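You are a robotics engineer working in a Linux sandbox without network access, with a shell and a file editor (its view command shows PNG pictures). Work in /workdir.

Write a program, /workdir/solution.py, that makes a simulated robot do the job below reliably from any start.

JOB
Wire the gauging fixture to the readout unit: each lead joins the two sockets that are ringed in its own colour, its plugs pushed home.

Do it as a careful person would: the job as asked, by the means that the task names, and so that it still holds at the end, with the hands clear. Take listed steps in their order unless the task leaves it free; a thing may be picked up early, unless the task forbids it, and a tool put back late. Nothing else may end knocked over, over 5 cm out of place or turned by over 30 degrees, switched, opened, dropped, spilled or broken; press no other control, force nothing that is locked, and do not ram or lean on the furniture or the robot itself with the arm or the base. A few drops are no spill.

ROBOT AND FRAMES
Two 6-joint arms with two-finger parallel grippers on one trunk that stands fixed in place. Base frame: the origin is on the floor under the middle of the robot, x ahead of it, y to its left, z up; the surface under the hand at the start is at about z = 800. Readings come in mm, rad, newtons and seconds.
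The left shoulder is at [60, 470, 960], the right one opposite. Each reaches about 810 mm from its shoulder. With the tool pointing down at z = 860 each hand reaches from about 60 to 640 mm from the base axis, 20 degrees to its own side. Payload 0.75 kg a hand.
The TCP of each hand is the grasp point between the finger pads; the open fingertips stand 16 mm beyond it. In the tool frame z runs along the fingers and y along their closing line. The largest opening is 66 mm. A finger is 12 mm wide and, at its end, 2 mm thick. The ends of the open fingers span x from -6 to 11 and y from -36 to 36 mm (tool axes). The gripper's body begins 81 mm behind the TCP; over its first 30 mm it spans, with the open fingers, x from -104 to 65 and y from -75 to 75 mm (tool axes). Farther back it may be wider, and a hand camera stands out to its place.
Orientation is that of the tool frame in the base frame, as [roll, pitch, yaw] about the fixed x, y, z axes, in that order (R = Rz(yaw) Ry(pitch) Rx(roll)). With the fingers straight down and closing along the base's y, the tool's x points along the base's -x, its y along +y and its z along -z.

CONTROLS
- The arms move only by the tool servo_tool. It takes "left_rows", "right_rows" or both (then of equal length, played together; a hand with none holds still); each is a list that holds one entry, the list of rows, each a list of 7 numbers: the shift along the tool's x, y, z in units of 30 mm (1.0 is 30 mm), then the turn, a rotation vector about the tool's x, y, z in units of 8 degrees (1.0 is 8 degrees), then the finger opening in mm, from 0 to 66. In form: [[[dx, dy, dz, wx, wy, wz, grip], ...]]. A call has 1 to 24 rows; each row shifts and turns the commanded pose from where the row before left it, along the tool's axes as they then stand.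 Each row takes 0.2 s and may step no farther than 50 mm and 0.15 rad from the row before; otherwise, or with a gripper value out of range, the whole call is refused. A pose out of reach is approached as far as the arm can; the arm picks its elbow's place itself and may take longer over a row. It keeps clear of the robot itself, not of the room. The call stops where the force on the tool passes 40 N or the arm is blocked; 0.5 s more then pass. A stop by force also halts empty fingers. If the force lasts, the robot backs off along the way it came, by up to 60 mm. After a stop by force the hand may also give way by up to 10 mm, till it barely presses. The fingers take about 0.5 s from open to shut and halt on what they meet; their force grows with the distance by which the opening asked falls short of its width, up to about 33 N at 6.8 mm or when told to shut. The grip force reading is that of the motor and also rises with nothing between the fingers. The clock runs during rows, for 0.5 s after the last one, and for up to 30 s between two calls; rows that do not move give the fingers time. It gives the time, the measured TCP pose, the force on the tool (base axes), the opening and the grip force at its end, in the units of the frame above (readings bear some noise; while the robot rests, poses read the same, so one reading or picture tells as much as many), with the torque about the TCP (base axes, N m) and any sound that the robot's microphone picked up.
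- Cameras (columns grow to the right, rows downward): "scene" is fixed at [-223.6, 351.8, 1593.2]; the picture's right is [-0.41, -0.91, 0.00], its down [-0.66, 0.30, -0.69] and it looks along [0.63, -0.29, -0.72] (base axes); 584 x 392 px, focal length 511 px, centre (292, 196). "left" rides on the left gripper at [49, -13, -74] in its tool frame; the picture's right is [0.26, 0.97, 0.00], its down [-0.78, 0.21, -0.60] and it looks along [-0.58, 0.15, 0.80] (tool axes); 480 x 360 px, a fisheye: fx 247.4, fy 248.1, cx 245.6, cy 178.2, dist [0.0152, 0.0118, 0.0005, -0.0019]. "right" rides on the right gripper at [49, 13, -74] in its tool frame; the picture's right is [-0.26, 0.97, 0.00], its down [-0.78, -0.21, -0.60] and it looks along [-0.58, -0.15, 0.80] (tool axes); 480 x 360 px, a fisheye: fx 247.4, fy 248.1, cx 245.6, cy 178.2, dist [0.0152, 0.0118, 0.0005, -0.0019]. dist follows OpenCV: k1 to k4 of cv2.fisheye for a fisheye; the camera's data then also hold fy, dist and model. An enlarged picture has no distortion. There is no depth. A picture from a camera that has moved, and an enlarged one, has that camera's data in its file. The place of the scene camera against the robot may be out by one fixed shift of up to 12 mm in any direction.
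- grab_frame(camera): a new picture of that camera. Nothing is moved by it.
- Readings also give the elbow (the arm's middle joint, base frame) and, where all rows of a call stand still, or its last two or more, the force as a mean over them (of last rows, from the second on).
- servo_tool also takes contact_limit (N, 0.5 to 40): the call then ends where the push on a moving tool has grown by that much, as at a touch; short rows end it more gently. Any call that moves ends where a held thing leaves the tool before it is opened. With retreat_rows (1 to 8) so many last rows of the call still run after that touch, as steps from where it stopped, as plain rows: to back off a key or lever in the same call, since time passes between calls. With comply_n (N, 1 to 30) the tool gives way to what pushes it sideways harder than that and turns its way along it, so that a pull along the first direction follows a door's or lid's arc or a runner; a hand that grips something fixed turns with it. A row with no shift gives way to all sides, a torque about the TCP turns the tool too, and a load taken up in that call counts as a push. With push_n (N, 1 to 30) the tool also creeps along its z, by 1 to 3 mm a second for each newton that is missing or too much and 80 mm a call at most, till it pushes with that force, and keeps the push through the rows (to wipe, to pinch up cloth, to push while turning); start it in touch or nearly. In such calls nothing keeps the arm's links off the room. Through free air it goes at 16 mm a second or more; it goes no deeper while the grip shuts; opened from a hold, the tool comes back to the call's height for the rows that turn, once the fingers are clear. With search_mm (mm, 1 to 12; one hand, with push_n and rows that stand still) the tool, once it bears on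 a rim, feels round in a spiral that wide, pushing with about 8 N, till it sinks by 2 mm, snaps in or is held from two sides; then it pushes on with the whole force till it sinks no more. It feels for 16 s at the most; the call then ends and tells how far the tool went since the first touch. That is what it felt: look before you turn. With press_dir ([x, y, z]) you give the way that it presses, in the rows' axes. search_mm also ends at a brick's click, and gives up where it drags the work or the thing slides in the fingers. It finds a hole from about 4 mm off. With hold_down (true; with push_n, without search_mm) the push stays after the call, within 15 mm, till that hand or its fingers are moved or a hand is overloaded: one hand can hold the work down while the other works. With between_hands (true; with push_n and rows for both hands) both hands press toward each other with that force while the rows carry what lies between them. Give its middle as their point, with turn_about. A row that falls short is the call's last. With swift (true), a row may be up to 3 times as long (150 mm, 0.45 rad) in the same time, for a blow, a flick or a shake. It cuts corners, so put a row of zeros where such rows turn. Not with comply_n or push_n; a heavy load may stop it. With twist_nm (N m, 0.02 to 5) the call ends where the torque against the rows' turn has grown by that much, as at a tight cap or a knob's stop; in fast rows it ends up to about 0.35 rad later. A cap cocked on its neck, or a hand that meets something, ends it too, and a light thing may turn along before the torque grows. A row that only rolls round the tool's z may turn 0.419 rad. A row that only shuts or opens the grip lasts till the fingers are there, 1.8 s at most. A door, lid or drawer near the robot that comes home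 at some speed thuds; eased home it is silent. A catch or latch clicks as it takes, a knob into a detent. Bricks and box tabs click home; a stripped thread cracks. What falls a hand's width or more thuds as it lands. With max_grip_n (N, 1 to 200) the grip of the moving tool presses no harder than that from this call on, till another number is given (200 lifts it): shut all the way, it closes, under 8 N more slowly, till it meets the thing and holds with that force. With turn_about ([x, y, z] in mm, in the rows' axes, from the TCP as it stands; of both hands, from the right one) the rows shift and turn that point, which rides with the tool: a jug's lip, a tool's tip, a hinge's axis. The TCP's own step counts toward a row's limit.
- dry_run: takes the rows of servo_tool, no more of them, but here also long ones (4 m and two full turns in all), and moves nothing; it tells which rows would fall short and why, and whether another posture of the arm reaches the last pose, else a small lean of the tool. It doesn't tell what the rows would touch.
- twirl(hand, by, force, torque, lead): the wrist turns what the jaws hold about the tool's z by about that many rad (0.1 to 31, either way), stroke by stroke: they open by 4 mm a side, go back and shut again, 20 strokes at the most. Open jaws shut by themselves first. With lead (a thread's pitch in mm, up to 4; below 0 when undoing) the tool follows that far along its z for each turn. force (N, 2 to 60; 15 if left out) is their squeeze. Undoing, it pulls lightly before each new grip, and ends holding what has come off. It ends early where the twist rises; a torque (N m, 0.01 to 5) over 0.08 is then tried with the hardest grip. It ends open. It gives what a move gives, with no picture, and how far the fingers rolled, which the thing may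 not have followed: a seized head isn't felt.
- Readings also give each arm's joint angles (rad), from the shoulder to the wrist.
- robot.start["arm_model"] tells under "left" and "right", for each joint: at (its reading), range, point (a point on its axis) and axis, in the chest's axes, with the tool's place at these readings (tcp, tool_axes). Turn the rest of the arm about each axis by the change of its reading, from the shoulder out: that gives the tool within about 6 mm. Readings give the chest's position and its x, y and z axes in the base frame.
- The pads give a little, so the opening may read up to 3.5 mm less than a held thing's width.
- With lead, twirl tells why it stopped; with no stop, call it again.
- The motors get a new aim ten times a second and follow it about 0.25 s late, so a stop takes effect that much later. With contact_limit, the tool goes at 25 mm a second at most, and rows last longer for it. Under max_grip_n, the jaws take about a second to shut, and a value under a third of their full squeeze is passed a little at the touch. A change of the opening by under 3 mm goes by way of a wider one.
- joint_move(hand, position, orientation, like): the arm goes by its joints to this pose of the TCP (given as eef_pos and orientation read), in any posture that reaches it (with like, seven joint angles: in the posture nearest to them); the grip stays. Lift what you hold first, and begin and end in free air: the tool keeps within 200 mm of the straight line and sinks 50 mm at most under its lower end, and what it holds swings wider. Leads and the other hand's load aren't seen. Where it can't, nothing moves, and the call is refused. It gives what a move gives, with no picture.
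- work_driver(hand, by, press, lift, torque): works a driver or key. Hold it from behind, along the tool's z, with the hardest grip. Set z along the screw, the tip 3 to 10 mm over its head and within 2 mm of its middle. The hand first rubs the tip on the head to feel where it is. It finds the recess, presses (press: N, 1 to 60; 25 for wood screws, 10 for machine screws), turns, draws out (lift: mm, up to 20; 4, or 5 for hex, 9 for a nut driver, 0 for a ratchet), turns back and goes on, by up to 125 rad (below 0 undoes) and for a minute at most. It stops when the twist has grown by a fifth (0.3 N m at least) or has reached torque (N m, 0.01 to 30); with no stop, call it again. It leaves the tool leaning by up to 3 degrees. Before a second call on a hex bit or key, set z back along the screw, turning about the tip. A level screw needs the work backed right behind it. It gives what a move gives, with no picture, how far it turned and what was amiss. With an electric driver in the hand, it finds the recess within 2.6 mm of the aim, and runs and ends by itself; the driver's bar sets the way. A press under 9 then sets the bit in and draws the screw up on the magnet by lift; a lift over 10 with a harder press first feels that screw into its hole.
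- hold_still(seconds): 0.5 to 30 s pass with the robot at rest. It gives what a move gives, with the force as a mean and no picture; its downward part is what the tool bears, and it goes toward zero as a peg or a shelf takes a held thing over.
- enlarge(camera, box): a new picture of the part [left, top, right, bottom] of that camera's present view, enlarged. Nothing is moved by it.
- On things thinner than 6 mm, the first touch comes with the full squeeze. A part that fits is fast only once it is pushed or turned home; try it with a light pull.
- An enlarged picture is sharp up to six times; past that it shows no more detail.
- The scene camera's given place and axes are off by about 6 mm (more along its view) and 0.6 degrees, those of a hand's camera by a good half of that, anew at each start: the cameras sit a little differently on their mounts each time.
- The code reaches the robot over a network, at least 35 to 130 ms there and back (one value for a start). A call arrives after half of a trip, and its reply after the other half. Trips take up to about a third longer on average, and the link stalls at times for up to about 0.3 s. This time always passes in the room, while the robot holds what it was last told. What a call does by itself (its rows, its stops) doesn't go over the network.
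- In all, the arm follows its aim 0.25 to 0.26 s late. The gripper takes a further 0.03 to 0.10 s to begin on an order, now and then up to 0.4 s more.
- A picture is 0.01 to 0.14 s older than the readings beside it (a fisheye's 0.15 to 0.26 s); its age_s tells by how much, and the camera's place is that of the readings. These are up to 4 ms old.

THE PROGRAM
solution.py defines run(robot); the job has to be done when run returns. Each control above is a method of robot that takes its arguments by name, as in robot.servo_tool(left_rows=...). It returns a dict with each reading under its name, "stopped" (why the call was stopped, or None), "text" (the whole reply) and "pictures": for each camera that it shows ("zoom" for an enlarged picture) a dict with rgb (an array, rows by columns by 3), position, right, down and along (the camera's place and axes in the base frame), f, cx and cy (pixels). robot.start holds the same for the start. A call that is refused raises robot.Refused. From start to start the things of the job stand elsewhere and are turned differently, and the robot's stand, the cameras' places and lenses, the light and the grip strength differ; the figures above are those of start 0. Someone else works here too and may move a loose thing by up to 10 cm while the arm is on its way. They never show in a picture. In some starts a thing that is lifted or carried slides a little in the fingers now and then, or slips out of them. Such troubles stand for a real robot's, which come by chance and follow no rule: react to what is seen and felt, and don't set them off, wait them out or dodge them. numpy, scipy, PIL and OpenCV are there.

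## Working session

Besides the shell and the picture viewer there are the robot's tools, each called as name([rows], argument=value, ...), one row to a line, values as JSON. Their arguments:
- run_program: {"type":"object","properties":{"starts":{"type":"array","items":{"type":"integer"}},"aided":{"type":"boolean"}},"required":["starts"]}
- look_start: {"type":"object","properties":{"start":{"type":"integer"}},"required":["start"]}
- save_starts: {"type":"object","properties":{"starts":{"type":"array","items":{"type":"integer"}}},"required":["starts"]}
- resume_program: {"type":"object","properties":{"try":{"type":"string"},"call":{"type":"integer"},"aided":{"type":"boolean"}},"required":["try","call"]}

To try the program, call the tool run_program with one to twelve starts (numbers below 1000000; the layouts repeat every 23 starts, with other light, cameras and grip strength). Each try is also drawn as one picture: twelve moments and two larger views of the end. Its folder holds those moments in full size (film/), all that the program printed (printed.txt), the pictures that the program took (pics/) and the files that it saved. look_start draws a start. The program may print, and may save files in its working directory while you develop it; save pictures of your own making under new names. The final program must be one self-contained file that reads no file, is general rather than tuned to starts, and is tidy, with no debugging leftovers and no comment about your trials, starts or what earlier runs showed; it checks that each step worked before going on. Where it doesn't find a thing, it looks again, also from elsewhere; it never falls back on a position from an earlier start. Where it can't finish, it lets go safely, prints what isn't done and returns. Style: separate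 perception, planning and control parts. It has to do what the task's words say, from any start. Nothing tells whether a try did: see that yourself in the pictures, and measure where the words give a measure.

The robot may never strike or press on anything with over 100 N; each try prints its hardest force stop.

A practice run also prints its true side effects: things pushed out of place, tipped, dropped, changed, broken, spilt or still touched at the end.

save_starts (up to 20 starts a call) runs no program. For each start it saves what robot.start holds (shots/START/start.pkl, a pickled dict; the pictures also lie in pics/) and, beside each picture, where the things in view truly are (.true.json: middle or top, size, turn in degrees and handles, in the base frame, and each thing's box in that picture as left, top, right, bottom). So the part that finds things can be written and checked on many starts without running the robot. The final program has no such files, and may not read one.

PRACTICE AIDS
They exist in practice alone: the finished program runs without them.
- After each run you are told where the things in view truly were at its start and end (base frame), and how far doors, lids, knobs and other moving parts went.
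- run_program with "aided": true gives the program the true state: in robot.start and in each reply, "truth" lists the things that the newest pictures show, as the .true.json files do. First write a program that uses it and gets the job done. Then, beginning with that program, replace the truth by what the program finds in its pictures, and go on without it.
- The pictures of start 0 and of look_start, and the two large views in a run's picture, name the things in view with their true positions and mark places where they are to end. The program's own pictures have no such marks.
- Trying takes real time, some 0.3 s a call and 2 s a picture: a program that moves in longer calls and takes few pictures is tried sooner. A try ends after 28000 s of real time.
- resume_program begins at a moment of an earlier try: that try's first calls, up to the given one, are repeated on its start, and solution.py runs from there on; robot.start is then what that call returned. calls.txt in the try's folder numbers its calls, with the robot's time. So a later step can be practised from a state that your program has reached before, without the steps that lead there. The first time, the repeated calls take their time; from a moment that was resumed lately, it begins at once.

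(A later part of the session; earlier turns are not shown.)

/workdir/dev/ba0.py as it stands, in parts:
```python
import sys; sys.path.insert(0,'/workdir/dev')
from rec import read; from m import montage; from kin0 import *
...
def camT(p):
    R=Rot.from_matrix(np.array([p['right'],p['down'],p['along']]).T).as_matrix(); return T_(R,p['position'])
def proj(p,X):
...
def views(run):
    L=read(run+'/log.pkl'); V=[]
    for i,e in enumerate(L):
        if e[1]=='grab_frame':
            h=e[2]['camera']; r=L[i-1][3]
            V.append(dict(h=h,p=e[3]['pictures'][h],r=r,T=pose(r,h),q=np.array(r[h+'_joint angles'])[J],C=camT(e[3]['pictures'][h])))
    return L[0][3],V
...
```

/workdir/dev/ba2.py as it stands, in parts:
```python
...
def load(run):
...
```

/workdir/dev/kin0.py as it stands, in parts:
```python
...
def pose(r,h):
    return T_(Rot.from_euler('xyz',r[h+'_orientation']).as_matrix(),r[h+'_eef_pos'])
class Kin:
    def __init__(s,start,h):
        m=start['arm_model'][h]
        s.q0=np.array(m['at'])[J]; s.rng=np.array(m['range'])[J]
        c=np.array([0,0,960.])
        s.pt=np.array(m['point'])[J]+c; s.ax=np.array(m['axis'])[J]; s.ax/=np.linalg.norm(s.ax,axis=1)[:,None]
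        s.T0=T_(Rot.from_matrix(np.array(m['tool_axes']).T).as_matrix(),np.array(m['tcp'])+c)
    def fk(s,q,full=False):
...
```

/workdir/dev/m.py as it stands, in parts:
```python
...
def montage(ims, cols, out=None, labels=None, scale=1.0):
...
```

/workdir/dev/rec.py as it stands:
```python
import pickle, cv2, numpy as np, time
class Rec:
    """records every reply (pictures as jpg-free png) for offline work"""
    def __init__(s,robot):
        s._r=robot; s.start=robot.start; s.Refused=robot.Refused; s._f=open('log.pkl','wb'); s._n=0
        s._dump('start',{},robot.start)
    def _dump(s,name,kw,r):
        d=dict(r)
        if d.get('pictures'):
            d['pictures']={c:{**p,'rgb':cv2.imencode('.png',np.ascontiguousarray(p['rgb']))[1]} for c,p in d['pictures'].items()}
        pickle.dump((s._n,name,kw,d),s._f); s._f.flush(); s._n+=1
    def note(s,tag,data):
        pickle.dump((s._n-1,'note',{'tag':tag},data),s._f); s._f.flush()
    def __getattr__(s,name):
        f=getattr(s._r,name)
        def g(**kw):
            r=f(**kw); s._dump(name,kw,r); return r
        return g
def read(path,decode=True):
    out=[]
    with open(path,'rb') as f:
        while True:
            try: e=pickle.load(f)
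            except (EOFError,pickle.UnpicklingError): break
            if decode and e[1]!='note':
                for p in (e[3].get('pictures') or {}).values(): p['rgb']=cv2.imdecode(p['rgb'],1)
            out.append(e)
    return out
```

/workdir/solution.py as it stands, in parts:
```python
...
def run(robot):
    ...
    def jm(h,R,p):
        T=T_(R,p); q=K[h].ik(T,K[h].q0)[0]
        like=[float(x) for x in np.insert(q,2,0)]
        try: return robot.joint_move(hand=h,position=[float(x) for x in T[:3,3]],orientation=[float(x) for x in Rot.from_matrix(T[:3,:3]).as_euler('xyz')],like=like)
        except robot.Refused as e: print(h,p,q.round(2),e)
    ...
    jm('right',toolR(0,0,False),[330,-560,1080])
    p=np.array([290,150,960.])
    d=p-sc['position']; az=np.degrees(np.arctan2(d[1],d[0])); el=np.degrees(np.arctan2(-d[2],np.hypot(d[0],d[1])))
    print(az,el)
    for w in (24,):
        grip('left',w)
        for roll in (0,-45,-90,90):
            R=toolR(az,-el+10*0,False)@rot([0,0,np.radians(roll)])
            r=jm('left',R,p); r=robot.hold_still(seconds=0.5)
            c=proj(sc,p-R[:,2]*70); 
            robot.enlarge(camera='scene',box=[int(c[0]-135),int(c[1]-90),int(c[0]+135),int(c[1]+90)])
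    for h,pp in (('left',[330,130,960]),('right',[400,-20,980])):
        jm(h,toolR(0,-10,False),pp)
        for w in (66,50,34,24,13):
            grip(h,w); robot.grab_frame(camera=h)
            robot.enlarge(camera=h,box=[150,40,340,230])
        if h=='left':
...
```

View /workdir/view/a.png

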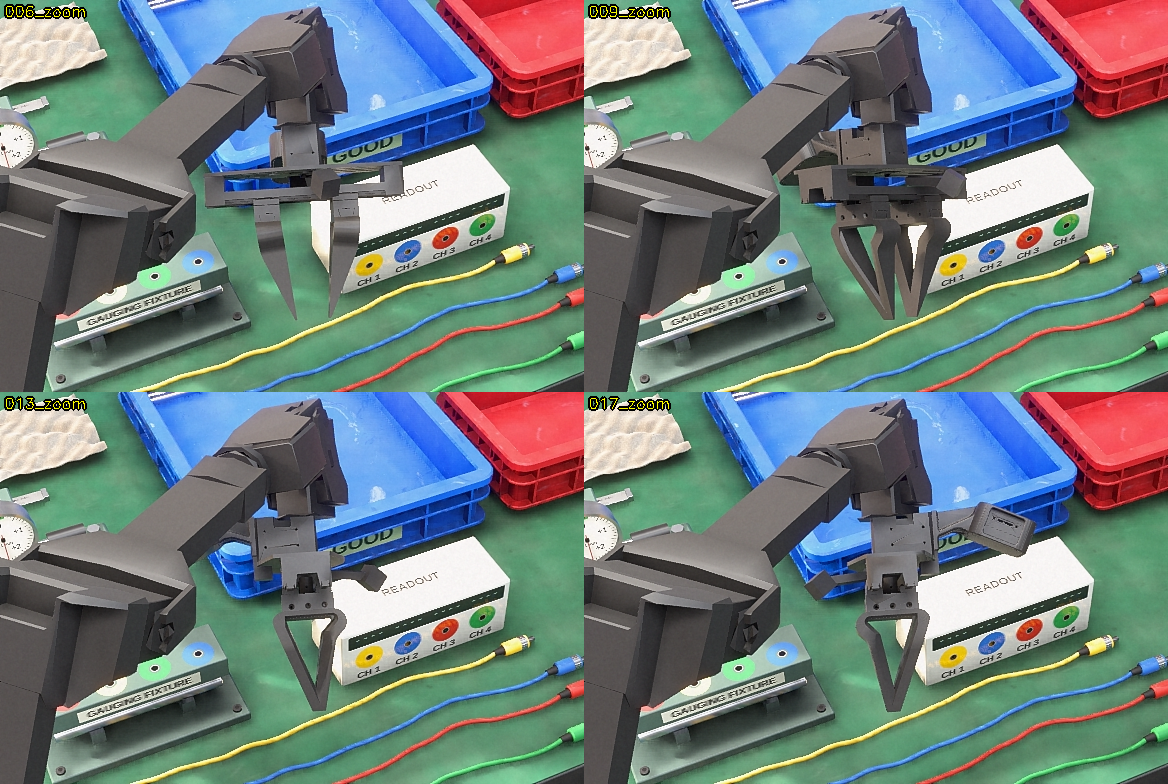

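View /workdir/view/b.png

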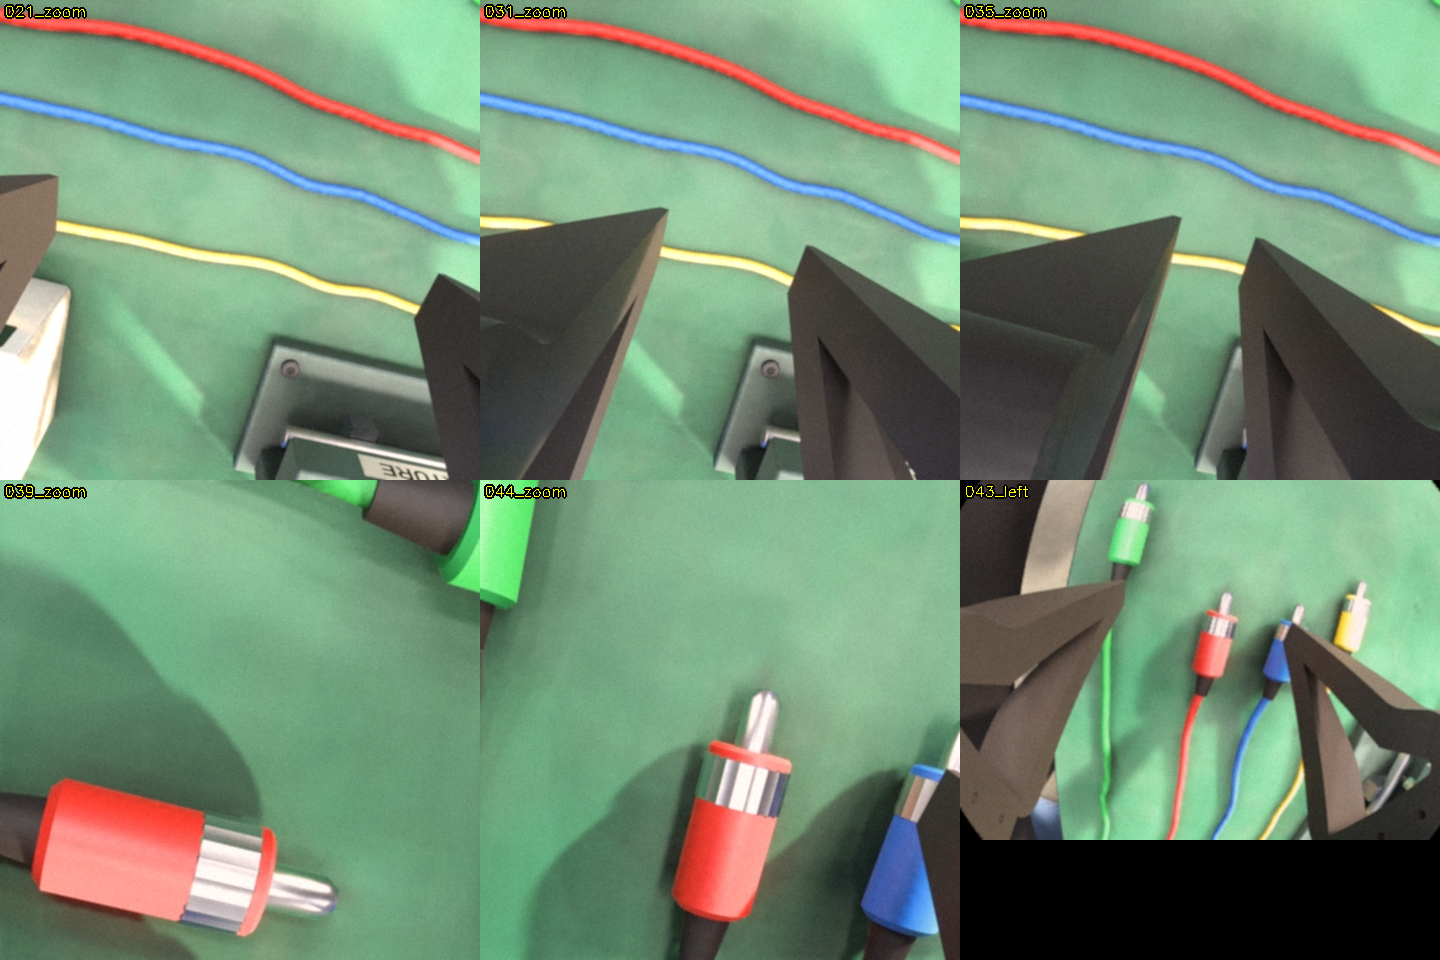

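```bash
cd /workdir; cat > /tmp/t.py <<'E'
import sys; sys.path.insert(0,'/workdir/dev')
from ba0 import *
np.set_printoptions(precision=3,suppress=True,linewidth=200)
L=read('runs/007_start0/log.pkl'); k=Kin(L[0][3],'left')
off=np.radians([0.29,-0.06,0.48,0.25,-2.89,0.48])
ims=[]
Z=[i for i,e in enumerate(L) if e[1]=='enlarge' and e[2]['camera']=='scene']
for i,ax in zip([Z[0],Z[3],Z[2]],(1,0,0)):
    r=L[i-1][3];p=L[i][3]['pictures']['zoom']
    T=k.fk(k.ik(pose(r,'left'),np.array(r['left_joint angles'])[J])[0]+off)
    s=0.4;a,b=np.meshgrid(np.arange(-120,100,s),np.arange(-220,30,s))
    P=np.zeros(a.shape+(3,));P[...,ax]=a;P[...,2]=b
    X=(P@T[:3,:3].T+T[:3,3]-p['position']); uv=np.stack([p['cx']+p['f']*(X@p['right'])/(X@p['along']),p['cy']+p['f']*(X@p['down'])/(X@p['along'])],-1).astype(np.float32)
    im=cv2.remap(p['rgb'],uv,None,cv2.INTER_CUBIC)[...,::-1].copy()
    im=(255*(im/255)**0.7).astype(np.uint8)
    for x in range(-120,100,20): cv2.line(im,(int((x+120)/s),0),(int((x+120)/s),700),(0,0,255) if x else (255,0,0),1); cv2.putText(im,str(x),(int((x+120)/s),12),0,0.4,(0,255,255))
    for z in range(-220,30,20): cv2.line(im,(0,int((z+220)/s)),(700,int((z+220)/s)),(0,0,255) if z else (255,0,0),1); cv2.putText(im,str(z),(0,int((z+220)/s)),0,0.4,(0,255,255))
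    ims.append(im)
montage(ims,3,'view/a.png')
for run in ('005_start0','005_start23'):
  L=read(f'runs/{run}/log.pkl',False)
  for h in('left','right'):
    k=Kin(L[0][3],h); E=[];Tq=[];Q=[]
    for i,e in enumerate(L[:-1]):
        if e[1]=='joint_move' and e[2]['hand']==h and L[i+1][1]=='hold_still':
            r=L[i+1][3]; qc=np.array(e[2]['like'])[J]; q=k.ik(pose(r,h),np.array(r[h+'_joint angles'])[J])[0]
            if abs(q[4])<0.4: continue
            T,Jm=k.jac(q); tau=Jm[:3].T@np.array(r[h+'_force'])/1000+Jm[3:].T@np.array(r[h+'_ft_torque'])
            E.append(q-qc);Tq.append(tau);Q.append(q)
    E=np.array(E);Tq=np.array(Tq)
    print(run,h)
    for j in range(6):
        A=np.c_[E[:,j],np.ones(len(E))]; c=np.linalg.lstsq(A,Tq[:,j],rcond=None)[0]
        print('  j',j,'k',c,'res',(A@c-Tq[:,j]).std().round(3),'err range',np.percentile(E[:,j],[5,50,95]),'tau',np.percentile(Tq[:,j],[5,50,95]))
E
python3 /tmp/t.py
```

```text
005_start0 left
  j 0 k [16.712 -0.037] res 0.546 err range [-0.005 -0.001  0.006] tau [-0.843 -0.092  0.691]
  j 1 k [23.795 -0.004] res 0.613 err range [0.004 0.016 0.029] tau [-0.806  0.355  1.253]
  j 2 k [188.689  -1.691] res 0.834 err range [0.001 0.005 0.021] tau [-2.077 -0.225  2.767]
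  j 3 k [-8.252  0.013] res 0.199 err range [-0.009 -0.     0.008] tau [-0.341  0.011  0.356]
  j 4 k [-47.489   0.011] res 1.206 err range [-0.005  0.001  0.006] tau [-1.451  0.039  2.235]
  j 5 k [10.419 -0.001] res 0.048 err range [-0.01   0.003  0.01 ] tau [-0.098  0.025  0.136]
005_start0 right
  j 0 k [87.822 -0.04 ] res 0.567 err range [-0.006 -0.002  0.005] tau [-0.963 -0.084  0.805]
  j 1 k [2.406 0.184] res 0.753 err range [0.005 0.017 0.036] tau [-1.065  0.233  1.449]
  j 2 k [222.374  -2.192] res 1.156 err range [-0.001  0.008  0.021] tau [-2.674 -1.199  2.96 ]
  j 3 k [ 3.416 -0.038] res 0.18 err range [-0.01  -0.002  0.005] tau [-0.371 -0.061  0.231]
  j 4 k [-1.757 -0.111] res 1.582 err range [-0.003  0.002  0.008] tau [-2.283 -0.391  2.693]
  j 5 k [ 8.346 -0.012] res 0.059 err range [-0.011 -0.001  0.007] tau [-0.11  -0.058  0.111]
005_start23 left
  j 0 k [28.782 -0.036] res 0.528 err range [-0.004 -0.001  0.005] tau [-0.803 -0.038  0.941]
  j 1 k [23.983 -0.037] res 0.647 err range [0.003 0.016 0.029] tau [-0.812  0.295  1.469]
  j 2 k [197.791  -1.736] res 0.659 err range [-0.001  0.005  0.02 ] tau [-2.013 -0.784  2.276]
  j 3 k [-6.622  0.024] res 0.173 err range [-0.007 -0.001  0.009] tau [-0.257  0.05   0.286]
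  j 4 k [-75.771   0.052] res 1.107 err range [-0.003  0.001  0.007] tau [-1.426 -0.063  1.893]
  j 5 k [10.655  0.004] res 0.04 err range [-0.011  0.002  0.009] tau [-0.096  0.025  0.108]
005_start23 right
  j 0 k [78.166 -0.026] res 0.603 err range [-0.005 -0.002  0.004] tau [-0.983 -0.193  0.823]
  j 1 k [-10.678   0.513] res 0.696 err range [0.005 0.018 0.036] tau [-1.033  0.253  1.475]
  j 2 k [222.063  -2.408] res 1.058 err range [-0.001  0.007  0.023] tau [-2.747 -0.937  3.174]
  j 3 k [ 2.959 -0.049] res 0.186 err range [-0.009 -0.001  0.005] tau [-0.315 -0.035  0.25 ]
  j 4 k [-76.093  -0.023] res 1.598 err range [-0.005  0.001  0.005] tau [-2.313 -0.385  2.639]
  j 5 k [ 8.321 -0.013] res 0.064 err range [-0.009 -0.002  0.01 ] tau [-0.121 -0.031  0.123]
```

View /workdir/view/a.png

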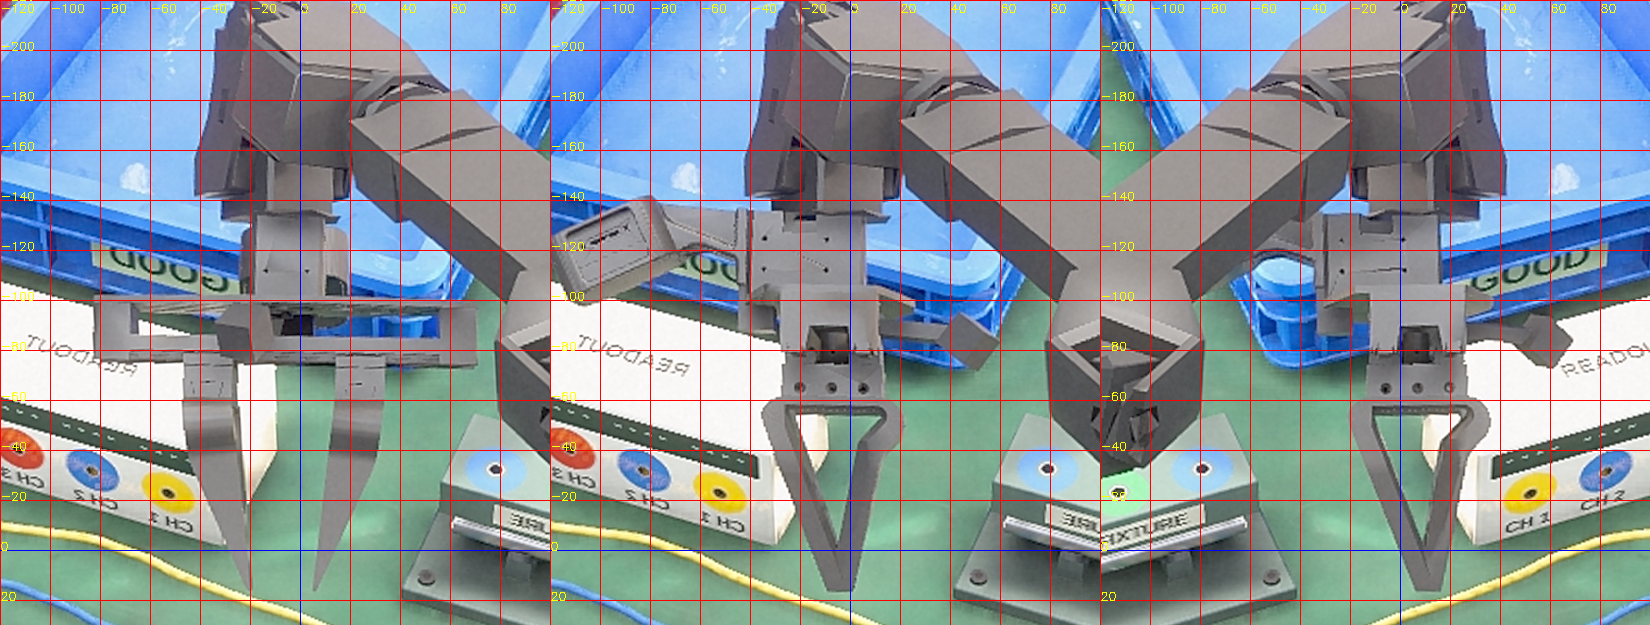

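```bash
mkdir -p /workdir/src; cd /workdir; cat > src/10_geometry.py <<'E'
"""Wires the gauging fixture to the readout unit with the four coloured leads.

The hand cameras find the ringed sockets, and the same sightings calibrate the arms. Then each
plug is found, picked up with its pin in view of the camera, measured in the fingers, lined up
with the socket of its colour, pushed home and checked.

Parts: geometry, perception, calibration, planning, control and the job. Units: mm, rad, N.
"""
import itertools
from dataclasses import dataclass, field

import cv2
import numpy as np
from scipy.optimize import least_squares, linear_sum_assignment
from scipy.spatial.transform import Rotation

# ======================================================================================
# Geometry
# ======================================================================================

HANDS = ("left", "right")
COLOURS = ("red", "yellow", "green", "blue")
UP = np.array([0.0, 0.0, 1.0])
TABLE_Z = 800.0

# A plug along its axis, measured from the face that meets the socket; the pin points to plus.
PLUG_RADIUS = 6.5
PIN_RADIUS, PIN_LENGTH = 2.25, 9.0
COLLAR_END, BAND_END, BARREL_END, BOOT_END = -1.5, -8.5, -26.0, -37.0
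LEAD_LENGTH = 450.0

RING_RADIUS, SOCKET_PITCH = 14.0, 40.0
SOCKET_HEIGHT = {"fixture": 66.0, "readout": 29.0}


def unit(v):
    v = np.asarray(v, float)
    return v / (np.linalg.norm(v, axis=-1, keepdims=True) + 1e-12)


def norm(v):
    return np.linalg.norm(v, axis=-1)


def rot(vector):
    return cv2.Rodrigues(np.asarray(vector, float))[0]


def rotvec(matrix):
    return Rotation.from_matrix(matrix).as_rotvec()


def frame(rotation, position):
    pose = np.eye(4)
    pose[:3, :3], pose[:3, 3] = rotation, position
    return pose


def inverse(pose):
    return frame(pose[:3, :3].T, -pose[:3, :3].T @ pose[:3, 3])


def apply(pose, points):
    return np.asarray(points, float) @ pose[:3, :3].T + pose[:3, 3]


def shifted(pose, shift):
    return frame(pose[:3, :3], pose[:3, 3] + shift)


def level(heading):
    """The horizontal unit vector(s) of a heading."""
    heading = np.asarray(heading, float)
    return np.stack([np.cos(heading), np.sin(heading), 0 * heading], -1)


def angle_between(a, b):
    return float(np.arccos(np.clip(unit(a) @ unit(b), -1, 1)))


def wrap(angle):
    return (angle + np.pi) % (2 * np.pi) - np.pi


def grid(*axes):
    """All combinations of the given values, one to a row."""
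    return np.stack(np.meshgrid(*axes, indexing="ij"), -1).reshape(-1, len(axes))


class Chain:
    """Kinematics of one arm, in terms of its six moving joints."""

    JOINTS = [0, 1, 3, 4, 5, 6]
    WEIGHT = np.array([1, 1, 1, 200, 200, 200.0])

    def __init__(self, start, hand):
        model = start["arm_model"][hand]
        chest = frame(np.array(start["chest axes"]).T, start["chest position"])
        self.home = np.array(model["at"])[self.JOINTS]
        self.points = apply(chest, np.array(model["point"])[self.JOINTS])
        self.axes = unit(np.array(model["axis"])[self.JOINTS] @ chest[:3, :3].T)
        tool_axes = Rotation.from_matrix(np.array(model["tool_axes"]).T).as_matrix()
        self.tool = chest @ frame(tool_axes, model["tcp"])
        self.shoulder = self.points[1]

    def links(self, q):
        """The tool's pose, the joints' axes and a point on each."""
        turn, shift, axes, points = np.eye(3), np.zeros(3), [], []
        for axis, point, angle in zip(self.axes, self.points, q - self.home):
            axes.append(turn @ axis)
            points.append(turn @ point + shift)
            turn = turn @ rot(axis * angle)
            shift = points[-1] - turn @ point
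        return frame(turn, shift) @ self.tool, np.array(axes), np.array(points)

    def pose(self, q):
        return self.links(q)[0]

    def jacobian(self, q):
        pose, axes, points = self.links(q)
        return pose, np.vstack([np.cross(axes, pose[:3, 3] - points).T, axes.T])

    def solve(self, goal, q):
        """Joint angles near q that give the goal pose, and how far they miss it."""
        q, miss = np.array(q, float), np.inf
        for _ in range(40):
            pose, jacobian = self.jacobian(q)
            turn = rotvec(goal[:3, :3] @ pose[:3, :3].T)
            error = np.r_[goal[:3, 3] - pose[:3, 3], turn] * self.WEIGHT
            miss = norm(error)
            if miss < 0.005:
                break
            jacobian = jacobian * self.WEIGHT[:, None]
            damping = min(miss, 30.0) * 5 * np.eye(6)
            step = np.linalg.solve(jacobian.T @ jacobian + damping, jacobian.T @ error)
            q += step * min(1.0, 0.5 / np.abs(step).max())
        return q, miss


@dataclass
class Device:
    """The fixture (sockets on top) or the readout (sockets in front): a row of four sockets."""

    kind: str
    middle: np.ndarray
    yaw: float
    colours: tuple = ()

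    @property
    def row(self):
        return level(self.yaw + np.pi / 2)

    @property
    def inward(self):
        """The way that a plug goes in."""
        return -UP if self.kind == "fixture" else level(self.yaw)

    @property
    def sockets(self):
        return self.middle + np.outer((np.arange(4) - 1.5) * SOCKET_PITCH, self.row)

    def socket(self, colour):
        return self.sockets[self.colours.index(colour)]


@dataclass
class Plug:
    """A plug by the middle of its front face and the way that its pin points."""

    colour: str
    face: np.ndarray
    axis: np.ndarray
    score: float = 0.0

    def at(self, along):
        return self.face + np.multiply.outer(along, self.axis)

    def moved(self, pose):
        return Plug(self.colour, apply(pose, self.face), pose[:3, :3] @ self.axis, self.score)


E
cat > src/20_picture.py <<'E'
# ======================================================================================
# Perception
# ======================================================================================

HUES = {"red": 3.0, "yellow": 50.0, "green": 132.0, "blue": 215.0}


def stated_pose(shot):
    """The camera's pose as the robot states it."""
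    axes = np.array([shot["right"], shot["down"], shot["along"]]).T
    return frame(Rotation.from_matrix(axes).as_matrix(), shot["position"])


class Picture:
    """One picture with its lens and the best known pose of its camera."""

    def __init__(self, shot, pose, hand=None, joints=None):
        self.image = cv2.GaussianBlur(np.asarray(shot["rgb"], np.float32), (0, 0), 0.7)
        self.size = np.array(self.image.shape[1::-1])
        self.focal = np.array([shot["f"], shot.get("fy", shot["f"])], float)
        self.centre = np.array([shot["cx"], shot["cy"]], float) - 0.5
        self.dist = np.array(shot["dist"]) if shot.get("model") == "fisheye" else None
        self.pose, self.hand, self.joints = pose, hand, joints

    @property
    def eye(self):
        return self.pose[:3, 3]

    def _bend(self, angle):
        return np.polyval(np.r_[self.dist[::-1], 1.0], angle * angle)

    def project(self, points):
        """Pixels of points; those behind the camera land far outside of the picture."""
        local = (points - self.eye) @ self.pose[:3, :3]
        if self.dist is None:
            flat = local[..., :2] / np.maximum(local[..., 2:], 1e-3)
        else:
            radius = np.hypot(local[..., 0], local[..., 1]) + 1e-9
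            angle = np.arctan2(radius, local[..., 2])
            stretch = np.where(angle < 1.15, angle * self._bend(angle), 50.0)
            flat = local[..., :2] * (stretch / radius)[..., None]
        return self.centre + self.focal * flat

    def rays(self, pixels):
        """Unit vectors through pixels, in the camera's axes."""
        flat = (pixels - self.centre) / self.focal
        if self.dist is not None:
            radius = norm(flat)[..., None] + 1e-12
            angle = radius
            for _ in range(8):
                angle = radius / self._bend(angle)
            flat = flat * np.tan(np.minimum(angle, 1.5)) / radius
        return unit(np.concatenate([flat, np.ones_like(flat[..., :1])], -1))

    def on_plane(self, pixels, height):
        rays = self.rays(pixels) @ self.pose[:3, :3].T
        return self.eye + rays * ((height - self.eye[2]) / np.minimum(rays[..., 2:], -1e-3))

    def inside(self, pixels, margin=0):
        return np.all((pixels >= margin) & (pixels <= self.size - 1 - margin), -1)

    def read(self, pixels, image=None):
        """The picture's values (or those of an image made from it) at pixels; 0 outside."""
        image = self.image if image is None else image
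        flat = np.clip(pixels, -9, 9999).reshape(-1, 2).astype(np.float32)
        padded = np.pad(flat, ((0, -len(flat) % 1024), (0, 0))).reshape(-1, 1024, 2)
        values = cv2.remap(image, padded, None, cv2.INTER_LINEAR)
        return values.reshape(-1, *image.shape[2:])[:len(flat)].reshape(
            pixels.shape[:-1] + image.shape[2:])

    def sample(self, points, image=None):
        return self.read(self.project(points), image)


def hue_and_saturation(rgb):
    hsv = cv2.cvtColor(np.asarray(rgb, np.float32).reshape(-1, 1, 3), cv2.COLOR_RGB2HSV)
    hsv = hsv.reshape(np.shape(rgb))
    return hsv[..., 0], hsv[..., 1]


def hue_gap(hue, colour):
    return np.abs((hue - HUES[colour] + 180) % 360 - 180)


def peaks(score, least, window):
    """Indices of the local maxima of a map, the highest first."""
    score = score.astype(np.float32)
    top = (score >= cv2.dilate(score, np.ones((window, window)))) & (score > least)
    return np.argwhere(top)[np.argsort(-score[top])]


def peak_offset(values, index):
    """The sub-sample place of the maximum at `index` in each row of values."""
    rows, index = np.arange(len(values)), np.clip(index, 1, values.shape[1] - 2)
    before, at, after = (values[rows, index + k] for k in (-1, 0, 1))
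    return index + np.clip(0.5 * (after - before) / np.maximum(2 * at - before - after, 1e-6), -1, 1)


E
cat > src/22_sockets.py <<'E'
# ---------------------------------------------------------------- sockets

def face_directions(device, count):
    """Unit vectors all round, in the face that holds the device's sockets."""
    turn = np.arange(count) * 2 * np.pi / count
    across = np.cross(device.inward, device.row)
    return np.outer(np.cos(turn), device.row) + np.outer(np.sin(turn), across)


def ring_likeness(picture, device, centres):
    """How much each place looks like a dark hole in an even ring, and that ring's colour."""
    around = face_directions(device, 10)
    ring = picture.sample(centres[..., None, :] + 9.5 * around)
    outer = picture.sample(centres[..., None, :] + 16.5 * around)
    colour = np.median(ring, -2)
    spread = np.median(norm(ring - colour[..., None, :]), -1)
    contrast = np.percentile(norm(outer - ring), 30, -1)
    bright = colour.max(-1)
    dark = 1 - picture.sample(centres).max(-1) / (bright + 1)
    likeness = np.clip(dark / 0.35, 0, 1) * contrast / (contrast + 2 * spread + 15)
    return likeness * (bright > 60), colour


def name_colours(samples):
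    """Gives the four colours to four rings; also tells the worst misfit in degrees of hue."""
    hue, saturation = hue_and_saturation(samples)
    cost = np.array([hue_gap(hue, c) for c in COLOURS]).T * np.minimum(saturation / 0.2, 1)[:, None]
    rows, columns = linear_sum_assignment(cost ** 2)
    if np.sort(saturation)[1] < 0.1:
        return None, np.inf
    return tuple(COLOURS[c] for c in columns), cost[rows, columns].max()


def find_device(picture, kind, table_z):
    """Searches a picture for a row of four differently ringed sockets at the device's height."""
    height = table_z + SOCKET_HEIGHT[kind]
    xs, ys = np.arange(280, 700, 2.0), picture.eye[1] + np.arange(-330, 330, 2.0)
    places = grid(xs, ys, [height]).reshape(len(xs), len(ys), 3)
    likeness, colour = ring_likeness(picture, Device(kind, places[0, 0], 0.0), places)
    found = tuple(peaks(likeness, 0.15, 7)[:40].T)
    places, likeness, colour = places[found], likeness[found], colour[found]
    best, best_score = None, 1.0
    for first, last in itertools.permutations(range(len(places)), 2):
        span = places[last] - places[first]
        if abs(norm(span) / (3 * SOCKET_PITCH) - 1) > 0.2 or unit(span)[1] < 0.7:
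            continue
        gaps = norm(np.linspace(places[first], places[last], 4)[:, None] - places)
        row = gaps.argmin(1)
        if gaps.min(1).max() > 6 or likeness[row].sum() < best_score:
            continue
        colours, misfit = name_colours(colour[row])
        if misfit < 35:
            best_score = likeness[row].sum()
            best = Device(kind, places[row].mean(0), np.arctan2(-span[0], span[1]), colours)
    return best


def track_row(picture, device, reach):
    """The device, shifted within its face and scaled about the camera to fit its rings."""
    across = np.cross(device.inward, device.row)
    steps = np.arange(-reach, reach + 1, 1.5)
    trials = grid(steps, steps, np.arange(-2, 3) * reach / 400, np.arange(-2, 3) * reach / 600)
    along = (np.arange(4) - 1.5) * SOCKET_PITCH
    centres = (device.middle
               + (trials[:, :1] + (1 + trials[:, 2:3]) * along)[..., None] * device.row
               + (trials[:, 1:2] + trials[:, 3:] * along)[..., None] * across)
    steps = np.arange(-reach - 12, reach + 12.1, 1.0), np.arange(-reach - 75, reach + 75.1, 1.0)
    plane = grid(*steps).reshape(len(steps[0]), -1, 2)
    likeness, _ = ring_likeness(picture, device, device.middle + plane @ [across, device.row])
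    cells = (centres - device.middle) @ np.array([device.row, across]).T - plane[0, 0, ::-1]
    scores = picture.read(cells, likeness.astype(np.float32))
    best = scores.sum(1).argmax()
    return centres[best], scores[best]


def measure_ring(picture, device, centre, colour, reach=3.0):
    """Fits a circle to the rim of the ring near `centre`: its middle and its covariance."""
    around = face_directions(device, 60)
    step = 0.25
    radii = np.arange(RING_RADIUS - reach - 2.5, RING_RADIUS + reach + 2.6, step)
    pixels = picture.project(centre + radii[:, None] * around[:, None])
    profile = picture.read(pixels)
    slope = norm(profile[:, 4:] - profile[:, :-4])
    radii = radii[2:-2]
    hue, saturation = hue_and_saturation(profile[:, np.maximum(np.arange(len(radii)) - 4, 0)])
    pale = (saturation < 0.15) & (profile[:, :-4].max(-1) > 170)
    slope *= ((hue_gap(hue, colour) < 35) | pale) & picture.inside(pixels, 3).all(1)[:, None]
    flat = around @ np.array([around[0], around[15]]).T

    shifts = grid(*[np.arange(-reach, reach + 0.1, 0.5)] * 2)
    index = np.rint((RING_RADIUS + shifts @ flat.T - radii[0]) / step).astype(int)
    votes = np.minimum(slope, 30)[np.arange(60), np.clip(index, 0, len(radii) - 1)]
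    shift = shifts[votes.sum(1).argmax()]

    near = np.abs(radii - (RING_RADIUS + flat @ shift)[:, None]) < 1.3
    index = (slope * near).argmax(1)
    edges = (radii[0] + step * peak_offset(slope, index))[:, None] * flat
    clear = slope[np.arange(60), index] > 8
    fit, weight = np.r_[shift, RING_RADIUS], clear * 1.0
    for _ in range(6):
        offsets = edges - fit[:2]
        misfit = norm(offsets) - fit[2]
        weight = clear / (1 + (misfit / 0.3) ** 2) ** 2
        design = np.c_[unit(offsets), np.ones(60)]
        normal = design.T @ (design * weight[:, None]) + np.diag([0.01, 0.01, 3.0])
        fit += np.linalg.solve(normal, design.T @ (weight * misfit) + [0, 0, 3 * (RING_RADIUS - fit[2])])
    if weight.sum() < 20 or abs(fit[2] - RING_RADIUS) > 0.8:
        return None
    spread = np.sqrt(np.linalg.eigvalsh(np.linalg.inv(normal)[:2, :2])[-1])
    return centre + fit[0] * around[0] + fit[1] * around[15], spread


def sight_rings(picture, device, reach):
    """The rings that a picture shows: each one's number, ray from the camera and weight."""
    if (device.middle - picture.eye) @ device.inward < 0.12 * norm(device.middle - picture.eye):
        return []
    centres, scores = device.sockets, np.ones(4)
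    if reach > 3:
        centres, scores = track_row(picture, device, reach)
        if np.sort(scores)[-2] < 0.2:
            return []
    sightings = []
    for number, (centre, colour) in enumerate(zip(centres, device.colours)):
        ring = measure_ring(picture, device, centre, colour)
        if ring is not None:
            ray = unit(ring[0] - picture.eye) @ picture.pose[:3, :3]
            sightings.append((number, ray, min(1.0, 0.25 / ring[1])))
    return sightings


E
cat > dev/build.py <<'E'
import glob,sys
src=''.join(open(f).read() for f in sorted(glob.glob('/workdir/src/[0-9]*.py')))
open('/workdir/dev/lib.py','w').write(src)
if len(sys.argv)>1:
    open('/workdir/solution.py','w').write(src.rstrip()+'\n' if sys.argv[1]=='final' else src+'\n\n'+open(sys.argv[1]).read())
E
python3 dev/build.py; cat > /tmp/t.py <<'E'
import sys; sys.path.insert(0,'/workdir/dev')
from lib import *; from rec import read; from m import montage; import time, pickle
np.set_printoptions(precision=2,suppress=True,linewidth=200)
for i in range(23):
    s=pickle.load(open(f'shots/{i}/start.pkl','rb')); out=[]
    for c in('left','right','scene'):
        p=s['pictures'][c]; P=Picture(p,stated_pose(p))
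        for k in('fixture','readout'):
            t=time.time(); d=find_device(P,k,800)
            if d: out.append(f"{c[0]}{k[0]} {d.middle[:2].round().astype(int)} {np.degrees(d.yaw):.0f} {''.join(x[0] for x in d.colours)}")
    print(i,' | '.join(out),round(time.time()-t,2))
E
python3 /tmp/t.py
```

```text
0 lf [422 267] -2 bgyr | lr [440 275] -1 bgyr | rr [388 -20] -1 grby | sf [430 248] 1 bgyr | sr [462 242] 2 bgyr 0.17
1 lf [493 183] -1 bgyr | lr [530 192] -2 bgyr | rf [418 -80] 1 grby | rr [442 -82] -0 grby 0.15
2 lf [421 217] -1 bgyr | lr [442 222] -2 bgyr | rr [396 -71] -0 grby 0.16
3 rf [ 386 -122] -0 grby | rr [ 406 -125] -0 grby 0.15
4 lf [542 257] -2 bgyr | lr [574 263] -0 bgyr 0.15
5 lf [430 172] -2 bgyr | lr [453 184] -3 bgyr | rr [ 388 -140] -4 grby 0.15
6 lf [428 145] -0 bgyr | lr [454 146] 1 bgyr | rr [ 392 -118] -6 grby 0.14
7 lr [ 382 -108] -2 grby | rf [ 343 -102] -5 grby | rr [ 360 -101] -5 grby 0.16
8 lf [448 230] -2 bgyr | lr [470 238] -2 bgyr | rr [387 -64] -3 grby 0.17
9 lf [445 141] -5 bgyr | lr [ 385 -126] -5 grby | rr [ 383 -119] 3 grby 0.16
10 lf [464  95] 4 bgyr | lr [489 104] 6 bgyr 0.16
11 lf [420 202] -4 bgyr | rr [382 -53] -2 grby 0.2
12 lf [488 107] -0 bgyr | lr [520 110] 1 bgyr | rr [ 407 -178] -3 grby 0.14
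13 rr [388 -51] 2 grby 0.14
14 lf [494 110] -0 bgyr | lr [527 120] -0 bgyr | rf [ 418 -180] -4 grby | rr [ 438 -184] -4 grby 0.13
15 lf [486 203] -4 bgyr | lr [516 207] -4 bgyr | rf [403 -74] 1 grby | rr [427 -74] 1 grby 0.14
16 lf [519  92] -1 bgyr | lr [554  94] -1 bgyr | rf [ 459 -164] 3 grby | rr [ 484 -161] 4 grby 0.2
17 lf [441 163] -1 bgyr | lr [470 170] -0 bgyr | rr [ 386 -130] -2 grby 0.15
18 lf [492  76] 2 bgyr | lr [526  81] 3 bgyr | sf [ 394 -232] 3 grby 0.17
19 lf [454 184] 4 bgyr | lr [484 194] 3 bgyr | rf [ 420 -119] -0 grby | rr [ 440 -122] -0 grby | sf [478 162] -0 bgyr | sr [466 173] -0 bgyr 0.17
20 lf [430 260] -2 bgyr | rf [374  -5] 4 grby | rr [394  -6] 4 grby | sf [452 246] -0 bgyr | sr [490 232] 1 bgyr 0.17
21 lf [533 164] -1 bgyr | lr [571 170] -3 bgyr | rf [ 460 -107] -1 grby | rr [ 486 -107] -2 grby 0.16
22 lf [428 216] 2 bgyr | lr [447 215] 2 bgyr | rf [368 -63] 4 grby | rr [386 -65] 5 grby 0.15
```

```bash
cd /workdir; python3 - <<'E'
s=open('src/22_sockets.py').read()
s=s.replace('''def find_device(picture''','''def looks_like_its_kind(picture, device):
    """The readout has a dark display beside its rings, where the fixture is plain."""
    beside = 26 * UP if device.kind == "readout" else 23 * level(device.yaw)
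    between = (device.sockets[1:] + device.sockets[:-1]) / 2
    strip = np.median(picture.sample(np.r_[device.sockets, between] + beside).max(-1))
    dark = strip < 0.6 * np.median(picture.sample(between).max(-1))
    return dark == (device.kind == "readout")


def find_device(picture''')
s=s.replace('''        if misfit < 35:
            best_score = likeness[row].sum()
            best = Device(kind, places[row].mean(0), np.arctan2(-span[0], span[1]), colours)
''','''        device = Device(kind, places[row].mean(0), np.arctan2(-span[0], span[1]), colours)
        if misfit < 35 and looks_like_its_kind(picture, device):
            best, best_score = device, likeness[row].sum()
''')
open('src/22_sockets.py','w').write(s)
E
cat > src/30_calibration.py <<'E'
# ======================================================================================
# Calibration
# ======================================================================================

class Calibration:
    """Joint offsets, camera mounts, table height and the devices' places, fitted to sightings.

    A sighting is a ray from a hand camera to the middle of a ring or to a finger's edge.
    """

    ARM_SPREAD = np.r_[np.radians([1, 1, 1, 3, 3, 3]), [5.0] * 3, np.radians([0.4] * 3)]
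    DEVICE_SPREAD = np.array([60.0, 60.0, 1.0, 0.2])
    TABLE_SPREAD = 3.0

    def __init__(self, start):
        self.chains = {hand: Chain(start, hand) for hand in HANDS}
        self.stated_mounts = {
            hand: inverse(read_pose(start, hand)) @ stated_pose(start["pictures"][hand])
            for hand in HANDS}
        self.values = {"left": np.zeros(12), "right": np.zeros(12), "table": np.zeros(1)}
        self.spreads = {"left": self.ARM_SPREAD, "right": self.ARM_SPREAD,
                        "table": np.array([self.TABLE_SPREAD])}
        self.first_seen, self.ring_sightings, self.finger_sightings = {}, [], {}

    @property
    def table_z(self):
        return TABLE_Z + self.values["table"][0]

    def offsets(self, hand):
        return self.values[hand][:6]

    def mount(self, hand):
        values = self.values[hand]
        return self.stated_mounts[hand] @ frame(rot(values[9:]), values[6:9])

    def tool_pose(self, hand, joints):
        return self.chains[hand].pose(joints + self.offsets(hand))

    def camera_pose(self, hand, joints):
        return self.tool_pose(hand, joints) @ self.mount(hand)

    def device(self, kind):
        first, values = self.first_seen[kind], self.values[kind]
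        middle = first.middle + values[:3]
        middle[2] = self.table_z + SOCKET_HEIGHT[kind] + values[2]
        return Device(kind, middle, first.yaw + values[3], first.colours)

    def add_device(self, device):
        self.first_seen[device.kind] = device
        self.values[device.kind], self.spreads[device.kind] = np.zeros(4), self.DEVICE_SPREAD

    def add_rings(self, picture, kind, sightings):
        numbers, rays, weights = map(np.array, zip(*sightings))
        self.ring_sightings.append((picture.hand, picture.joints, kind, numbers, rays, weights))

    def _misfits(self):
        """All misfits, in units of their expected size."""
        misfits = []
        sockets = {kind: self.device(kind).sockets for kind in self.first_seen}
        for hand, joints, kind, numbers, rays, weights in self.ring_sightings:
            local = apply(inverse(self.camera_pose(hand, joints)), sockets[kind][numbers])
            expected = 0.25 / norm(local) + 0.001
            misfits.append(((unit(local) - rays) * (weights / expected)[:, None]).ravel())
        for hand, (points, normals) in self.finger_sightings.items():
            local = apply(inverse(self.mount(hand)), points)
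            misfits.append((local * normals).sum(1) / 0.3)
        return np.concatenate(misfits)

    def fit(self):
        """Refits all values and updates nothing else; returns the typical misfit."""
        names = list(self.values)
        spreads = np.concatenate([self.spreads[name] for name in names])
        cuts = np.cumsum([len(self.values[name]) for name in names])[:-1]

        def misfits(scaled):
            self.values = dict(zip(names, np.split(scaled * spreads, cuts)))
            return self._misfits()

        scaled = np.concatenate([self.values[name] for name in names]) / spreads
        for scale in (30.0, 6.0, 2.0):
            base = misfits(scaled)
            slopes = np.array([(misfits(scaled + 1e-3 * step) - base) / 1e-3
                               for step in np.eye(len(scaled))]).T
            step = np.zeros(len(scaled))
            for _ in range(6):
                weights = 1 / (1 + ((base + slopes @ step) / scale) ** 2) if step.any() else 1.0
                weighted = slopes.T * weights
                step = np.linalg.solve(weighted @ slopes + np.eye(len(scaled)), -weighted @ base - scaled)
            scaled = scaled + step
        return float(np.sqrt(np.mean(np.minimum(misfits(scaled) ** 2, 25))))


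def read_pose(reply, hand):
    turn = Rotation.from_euler("xyz", reply[hand + "_orientation"]).as_matrix()
    return frame(turn, reply[hand + "_eef_pos"])


E
python3 dev/build.py; cat > dev/cal1.py <<'E'
import sys; sys.path.insert(0,'/workdir/dev')
from lib import *; from rec import read; from m import montage; import time, pickle
np.set_printoptions(precision=2,suppress=True,linewidth=200)
def pictures(L,cal):
    out=[];r=L[0][3]
    for n,name,kw,d in L[1:]:
        if name in('grab_frame','enlarge'):
            h=kw['camera']; p=list(d['pictures'].values())[0]
            if h=='scene': P=Picture(p,stated_pose(p))
            else:
                q=cal.chains[h].solve(stated_pose(p)@inverse(cal.stated_mounts[h]),np.array(r[h+'_joint angles'])[Chain.JOINTS])[0]
                P=Picture(p,cal.camera_pose(h,q),h,q); P.width=r[h+'_width']
            P.n=n;P.truth=d.get('truth');P.rgb=p['rgb'];P.shot=p;out.append(P)
        elif 'left_eef_pos' in d: r=d
    return out
if __name__=='__main__':
    L=read(sys.argv[1]+'/log.pkl'); cal=Calibration(L[0][3]); Ps=pictures(L,cal)
    cal.add_device(Device('fixture',np.array([434,252,866.]),0.,('blue','green','yellow','red')))
    cal.add_device(Device('readout',np.array([395,-17,829.]),0.,('green','red','blue','yellow')))
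    cal.spreads['fixture']=cal.spreads['readout']=np.array([60,60,5,0.2])
    for reach in (16,6,3):
        cal.ring_sightings=[]; t=time.time()
        for P in Ps:
            P.pose=cal.camera_pose(P.hand,P.joints)
            for k in('fixture','readout'):
                d=cal.device(k)
                if norm(d.middle-P.eye)>330: continue
                s=sight_rings(P,d,reach)
                if len(s)>=2: cal.add_rings(P,k,s)
        t1=time.time(); m=cal.fit()
        print(reach,len(cal.ring_sightings),sum(len(s[3]) for s in cal.ring_sightings),m,round(t1-t,1),round(time.time()-t1,1))
    for h in HANDS: v=cal.values[h]; print(h,np.degrees(v[:6]),v[6:9],np.degrees(v[9:]),cal.mount(h)[:3,3])
    print(cal.table_z,cal.device('fixture'),cal.device('readout'))
    E=[]
    for hand,joints,kind,numbers,rays,weights in cal.ring_sightings:
        local=apply(inverse(cal.camera_pose(hand,joints)),cal.device(kind).sockets[numbers]); E+=list(((unit(local)-rays)*247)[weights>0.8])
    E=np.array(E);print(E.mean(0),E.std(0),np.percentile(norm(E),[50,90,99]))
    pickle.dump(cal,open(sys.argv[1]+'/cal.pkl','wb'))
E
(python3 dev/cal1.py runs/005_start0 > /tmp/a 2>&1 & python3 dev/cal1.py runs/005_start23 >/tmp/b 2>&1; wait); cat /tmp/a /tmp/b
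```

```text
16 15 36 0.16953929611292617 3.1 0.2
6 37 108 0.2215322905286275 1.9 0.4
3 38 108 0.22433183847452254 0.4 0.4
left [ 0.23 -0.22  0.57  0.28 -2.92  0.43] [-0.23  1.15  8.09] [-0.12 -0.28 -0.22] [ 41.78 -11.7  -68.62]
right [ 0.39  0.05 -0.19 -2.01 -0.66 -0.56] [ 1.27 -1.12 -4.43] [ 0.44 -0.21 -0.18] [ 50.96  15.35 -76.67]
800.5177551424705 Device(kind='fixture', middle=array([435.13, 252.68, 867.41]), yaw=np.float64(-0.0041439044266787664), colours=('blue', 'green', 'yellow', 'red')) Device(kind='readout', middle=array([396.66, -17.52, 830.06]), yaw=np.float64(-0.004695405543936819), colours=('green', 'red', 'blue', 'yellow'))
[-0.    0.   -0.01] [0.16 0.17 0.08] [0.21 0.36 0.47]
16 26 76 0.2545723817500674 3.1 0.3
6 38 117 0.2208896043126726 1.8 0.4
3 40 117 0.22898019044769116 0.4 0.5
left [ 0.24 -0.12  0.49  0.31 -2.88  0.54] [-4.22 -2.21 -2.27] [ 0.17 -0.14 -0.09] [ 49.   -18.11 -74.82]
right [ 0.39  0.04 -0.13 -2.04 -0.69 -0.55] [0.64 2.4  2.6 ] [-0.11  0.13  0.08] [ 44.06  12.65 -73.08]
800.4661394446003 Device(kind='fixture', middle=array([435.94, 252.17, 867.43]), yaw=np.float64(-0.0059363121252805524), colours=('blue', 'green', 'yellow', 'red')) Device(kind='readout', middle=array([397.32, -17.92, 829.8 ]), yaw=np.float64(-0.0037465708529775483), colours=('green', 'red', 'blue', 'yellow'))
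[-0.    0.01  0.01] [0.14 0.13 0.08] [0.16 0.34 0.46]
```

```bash
cd /workdir; sed -i 's/SOCKET_HEIGHT = .*/SOCKET_HEIGHT = {"fixture": 67.0, "readout": 29.5}/' src/10_geometry.py; python3 dev/build.py; cat > /tmp/t.py <<'E'
import sys; sys.path.insert(0,'/workdir/dev')
from cal1 import *
cal=pickle.load(open('runs/005_start0/cal.pkl','rb')); L=read('runs/007_start0/log.pkl'); Ps=[P for P in pictures(L,cal) if P.hand and P.dist is None]
Ps=Ps[:5]+Ps[7:]
print([(P.hand,P.width) for P in Ps])
def verts(m,w,s):
    xa,xb,k1,k2,d,t,T,zt,y0=m
    v=[(xa,0,zt),(xb,0,zt),(xa,t,zt),(xb,t,zt),(xa+36*k1,d,-20),(xb-36*k2,d,-20),(xa+36*k1,d+T,-20),(xb-36*k2,d+T,-20)]
    v=np.array(v,float); v[:,1]=s*(v[:,1]+w/2+y0); return v
def hull(P,m,s,dt):
    P.pose=shifted(cal.mount(P.hand),dt); uv=P.project(verts(m,P.width,s)); i=cv2.convexHull(uv.astype(np.float32),returnPoints=False)[:,0]
    return uv,[(a,b) for a,b in zip(i,np.roll(i,-1)) if min(a,b)<4]
m=np.array([8,-3.5,.34,.34,4,1,10,16,0.]);x=np.r_[m,np.zeros(6)]
dts=lambda x,h:x[9:12] if h=='left' else x[12:15]
for reach in (25,14,8,4,3):
    obs=[]
    for P in Ps:
        for s in(-1,1):
            uv,ed=hull(P,x[:9],s,dts(x,P.hand))
            for a,b in ed:
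                Ln=norm(uv[b]-uv[a]); 
                if Ln<12: continue
                n=unit(uv[b]-uv[a])@np.array([[0,-1],[1,0]]); 
                if n@(uv[a]-uv.mean(0))<0: n=-n
                pts=np.linspace(uv[a],uv[b],int(Ln/6)+2)[1:-1]; pts=pts[P.inside(pts,reach+3)]
                if not len(pts): continue
                o=np.arange(-reach-1,reach+1.1,0.5); pr=P.read(pts[:,None]+o[:,None]*n)[...,1]; g=pr[:,4:]-pr[:,:-4]; i=g.argmax(1); ok=g.max(1)>25
                obs.append((P,s,a,b,(pts+(o[2]+0.5*peak_offset(g,i))[:,None]*n)[ok]))
    def res(x):
        out=[]
        for P,s,a,b,e in obs:
            P.pose=shifted(cal.mount(P.hand),dts(x,P.hand)); uv=P.project(verts(x[:9],P.width,s)); n=unit(uv[b]-uv[a])@np.array([[0,-1],[1,0]]); out.append((e-uv[a])@n)
        return np.r_[np.concatenate(out),x[9:]*3,(x[:9]-m)*0.1]
    r=least_squares(res,x,loss='cauchy',f_scale=reach/4); x=r.x; print(x,np.median(abs(r.fun)))
ims=[]
for P in Ps:
    im=P.rgb[...,::-1].copy()
    for s in(-1,1):
        uv,ed=hull(P,x[:9],s,dts(x,P.hand))
        for a,b in ed: cv2.line(im,tuple((uv[a]*16).astype(int)),tuple((uv[b]*16).astype(int)),(0,0,255),1,16,4)
    ims.append(im)
montage([ims[i] for i in(0,2,4,5,7,9)],3,'view/a.png')
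E
python3 /tmp/t.py
```

```text
[('left', 66.0), ('left', 49.9), ('left', 34.1), ('left', 24.0), ('left', 13.0), ('right', 66.0), ('right', 49.9), ('right', 34.1), ('right', 24.0), ('right', 13.0)]
[ 7.73 -2.22  0.17  0.4   4.6   1.53 15.55 15.54 -0.2   0.16  0.16  0.73 -0.16 -0.65 -0.74] 0.5313795010859068
[ 7.53 -2.33  0.2   0.39  4.28  1.93 13.71 15.78 -0.13  0.28  0.02  0.5  -0.28 -0.69 -0.5 ] 0.337492383805886
[ 7.55 -2.42  0.2   0.37  3.78  1.72 14.22 15.93 -0.1   0.31 -0.05  0.42 -0.31 -0.7  -0.42] 0.2741183312553265
[ 7.48 -2.46  0.2   0.35  3.54  1.86 14.23 15.7  -0.09  0.31 -0.07  0.16 -0.33 -0.71 -0.67] 0.2250341926847556
[ 7.34 -2.65  0.2   0.35  3.54  1.72 14.22 15.63 -0.09  0.12 -0.07  0.08 -0.52 -0.72 -0.74] 0.23955493981444717
```

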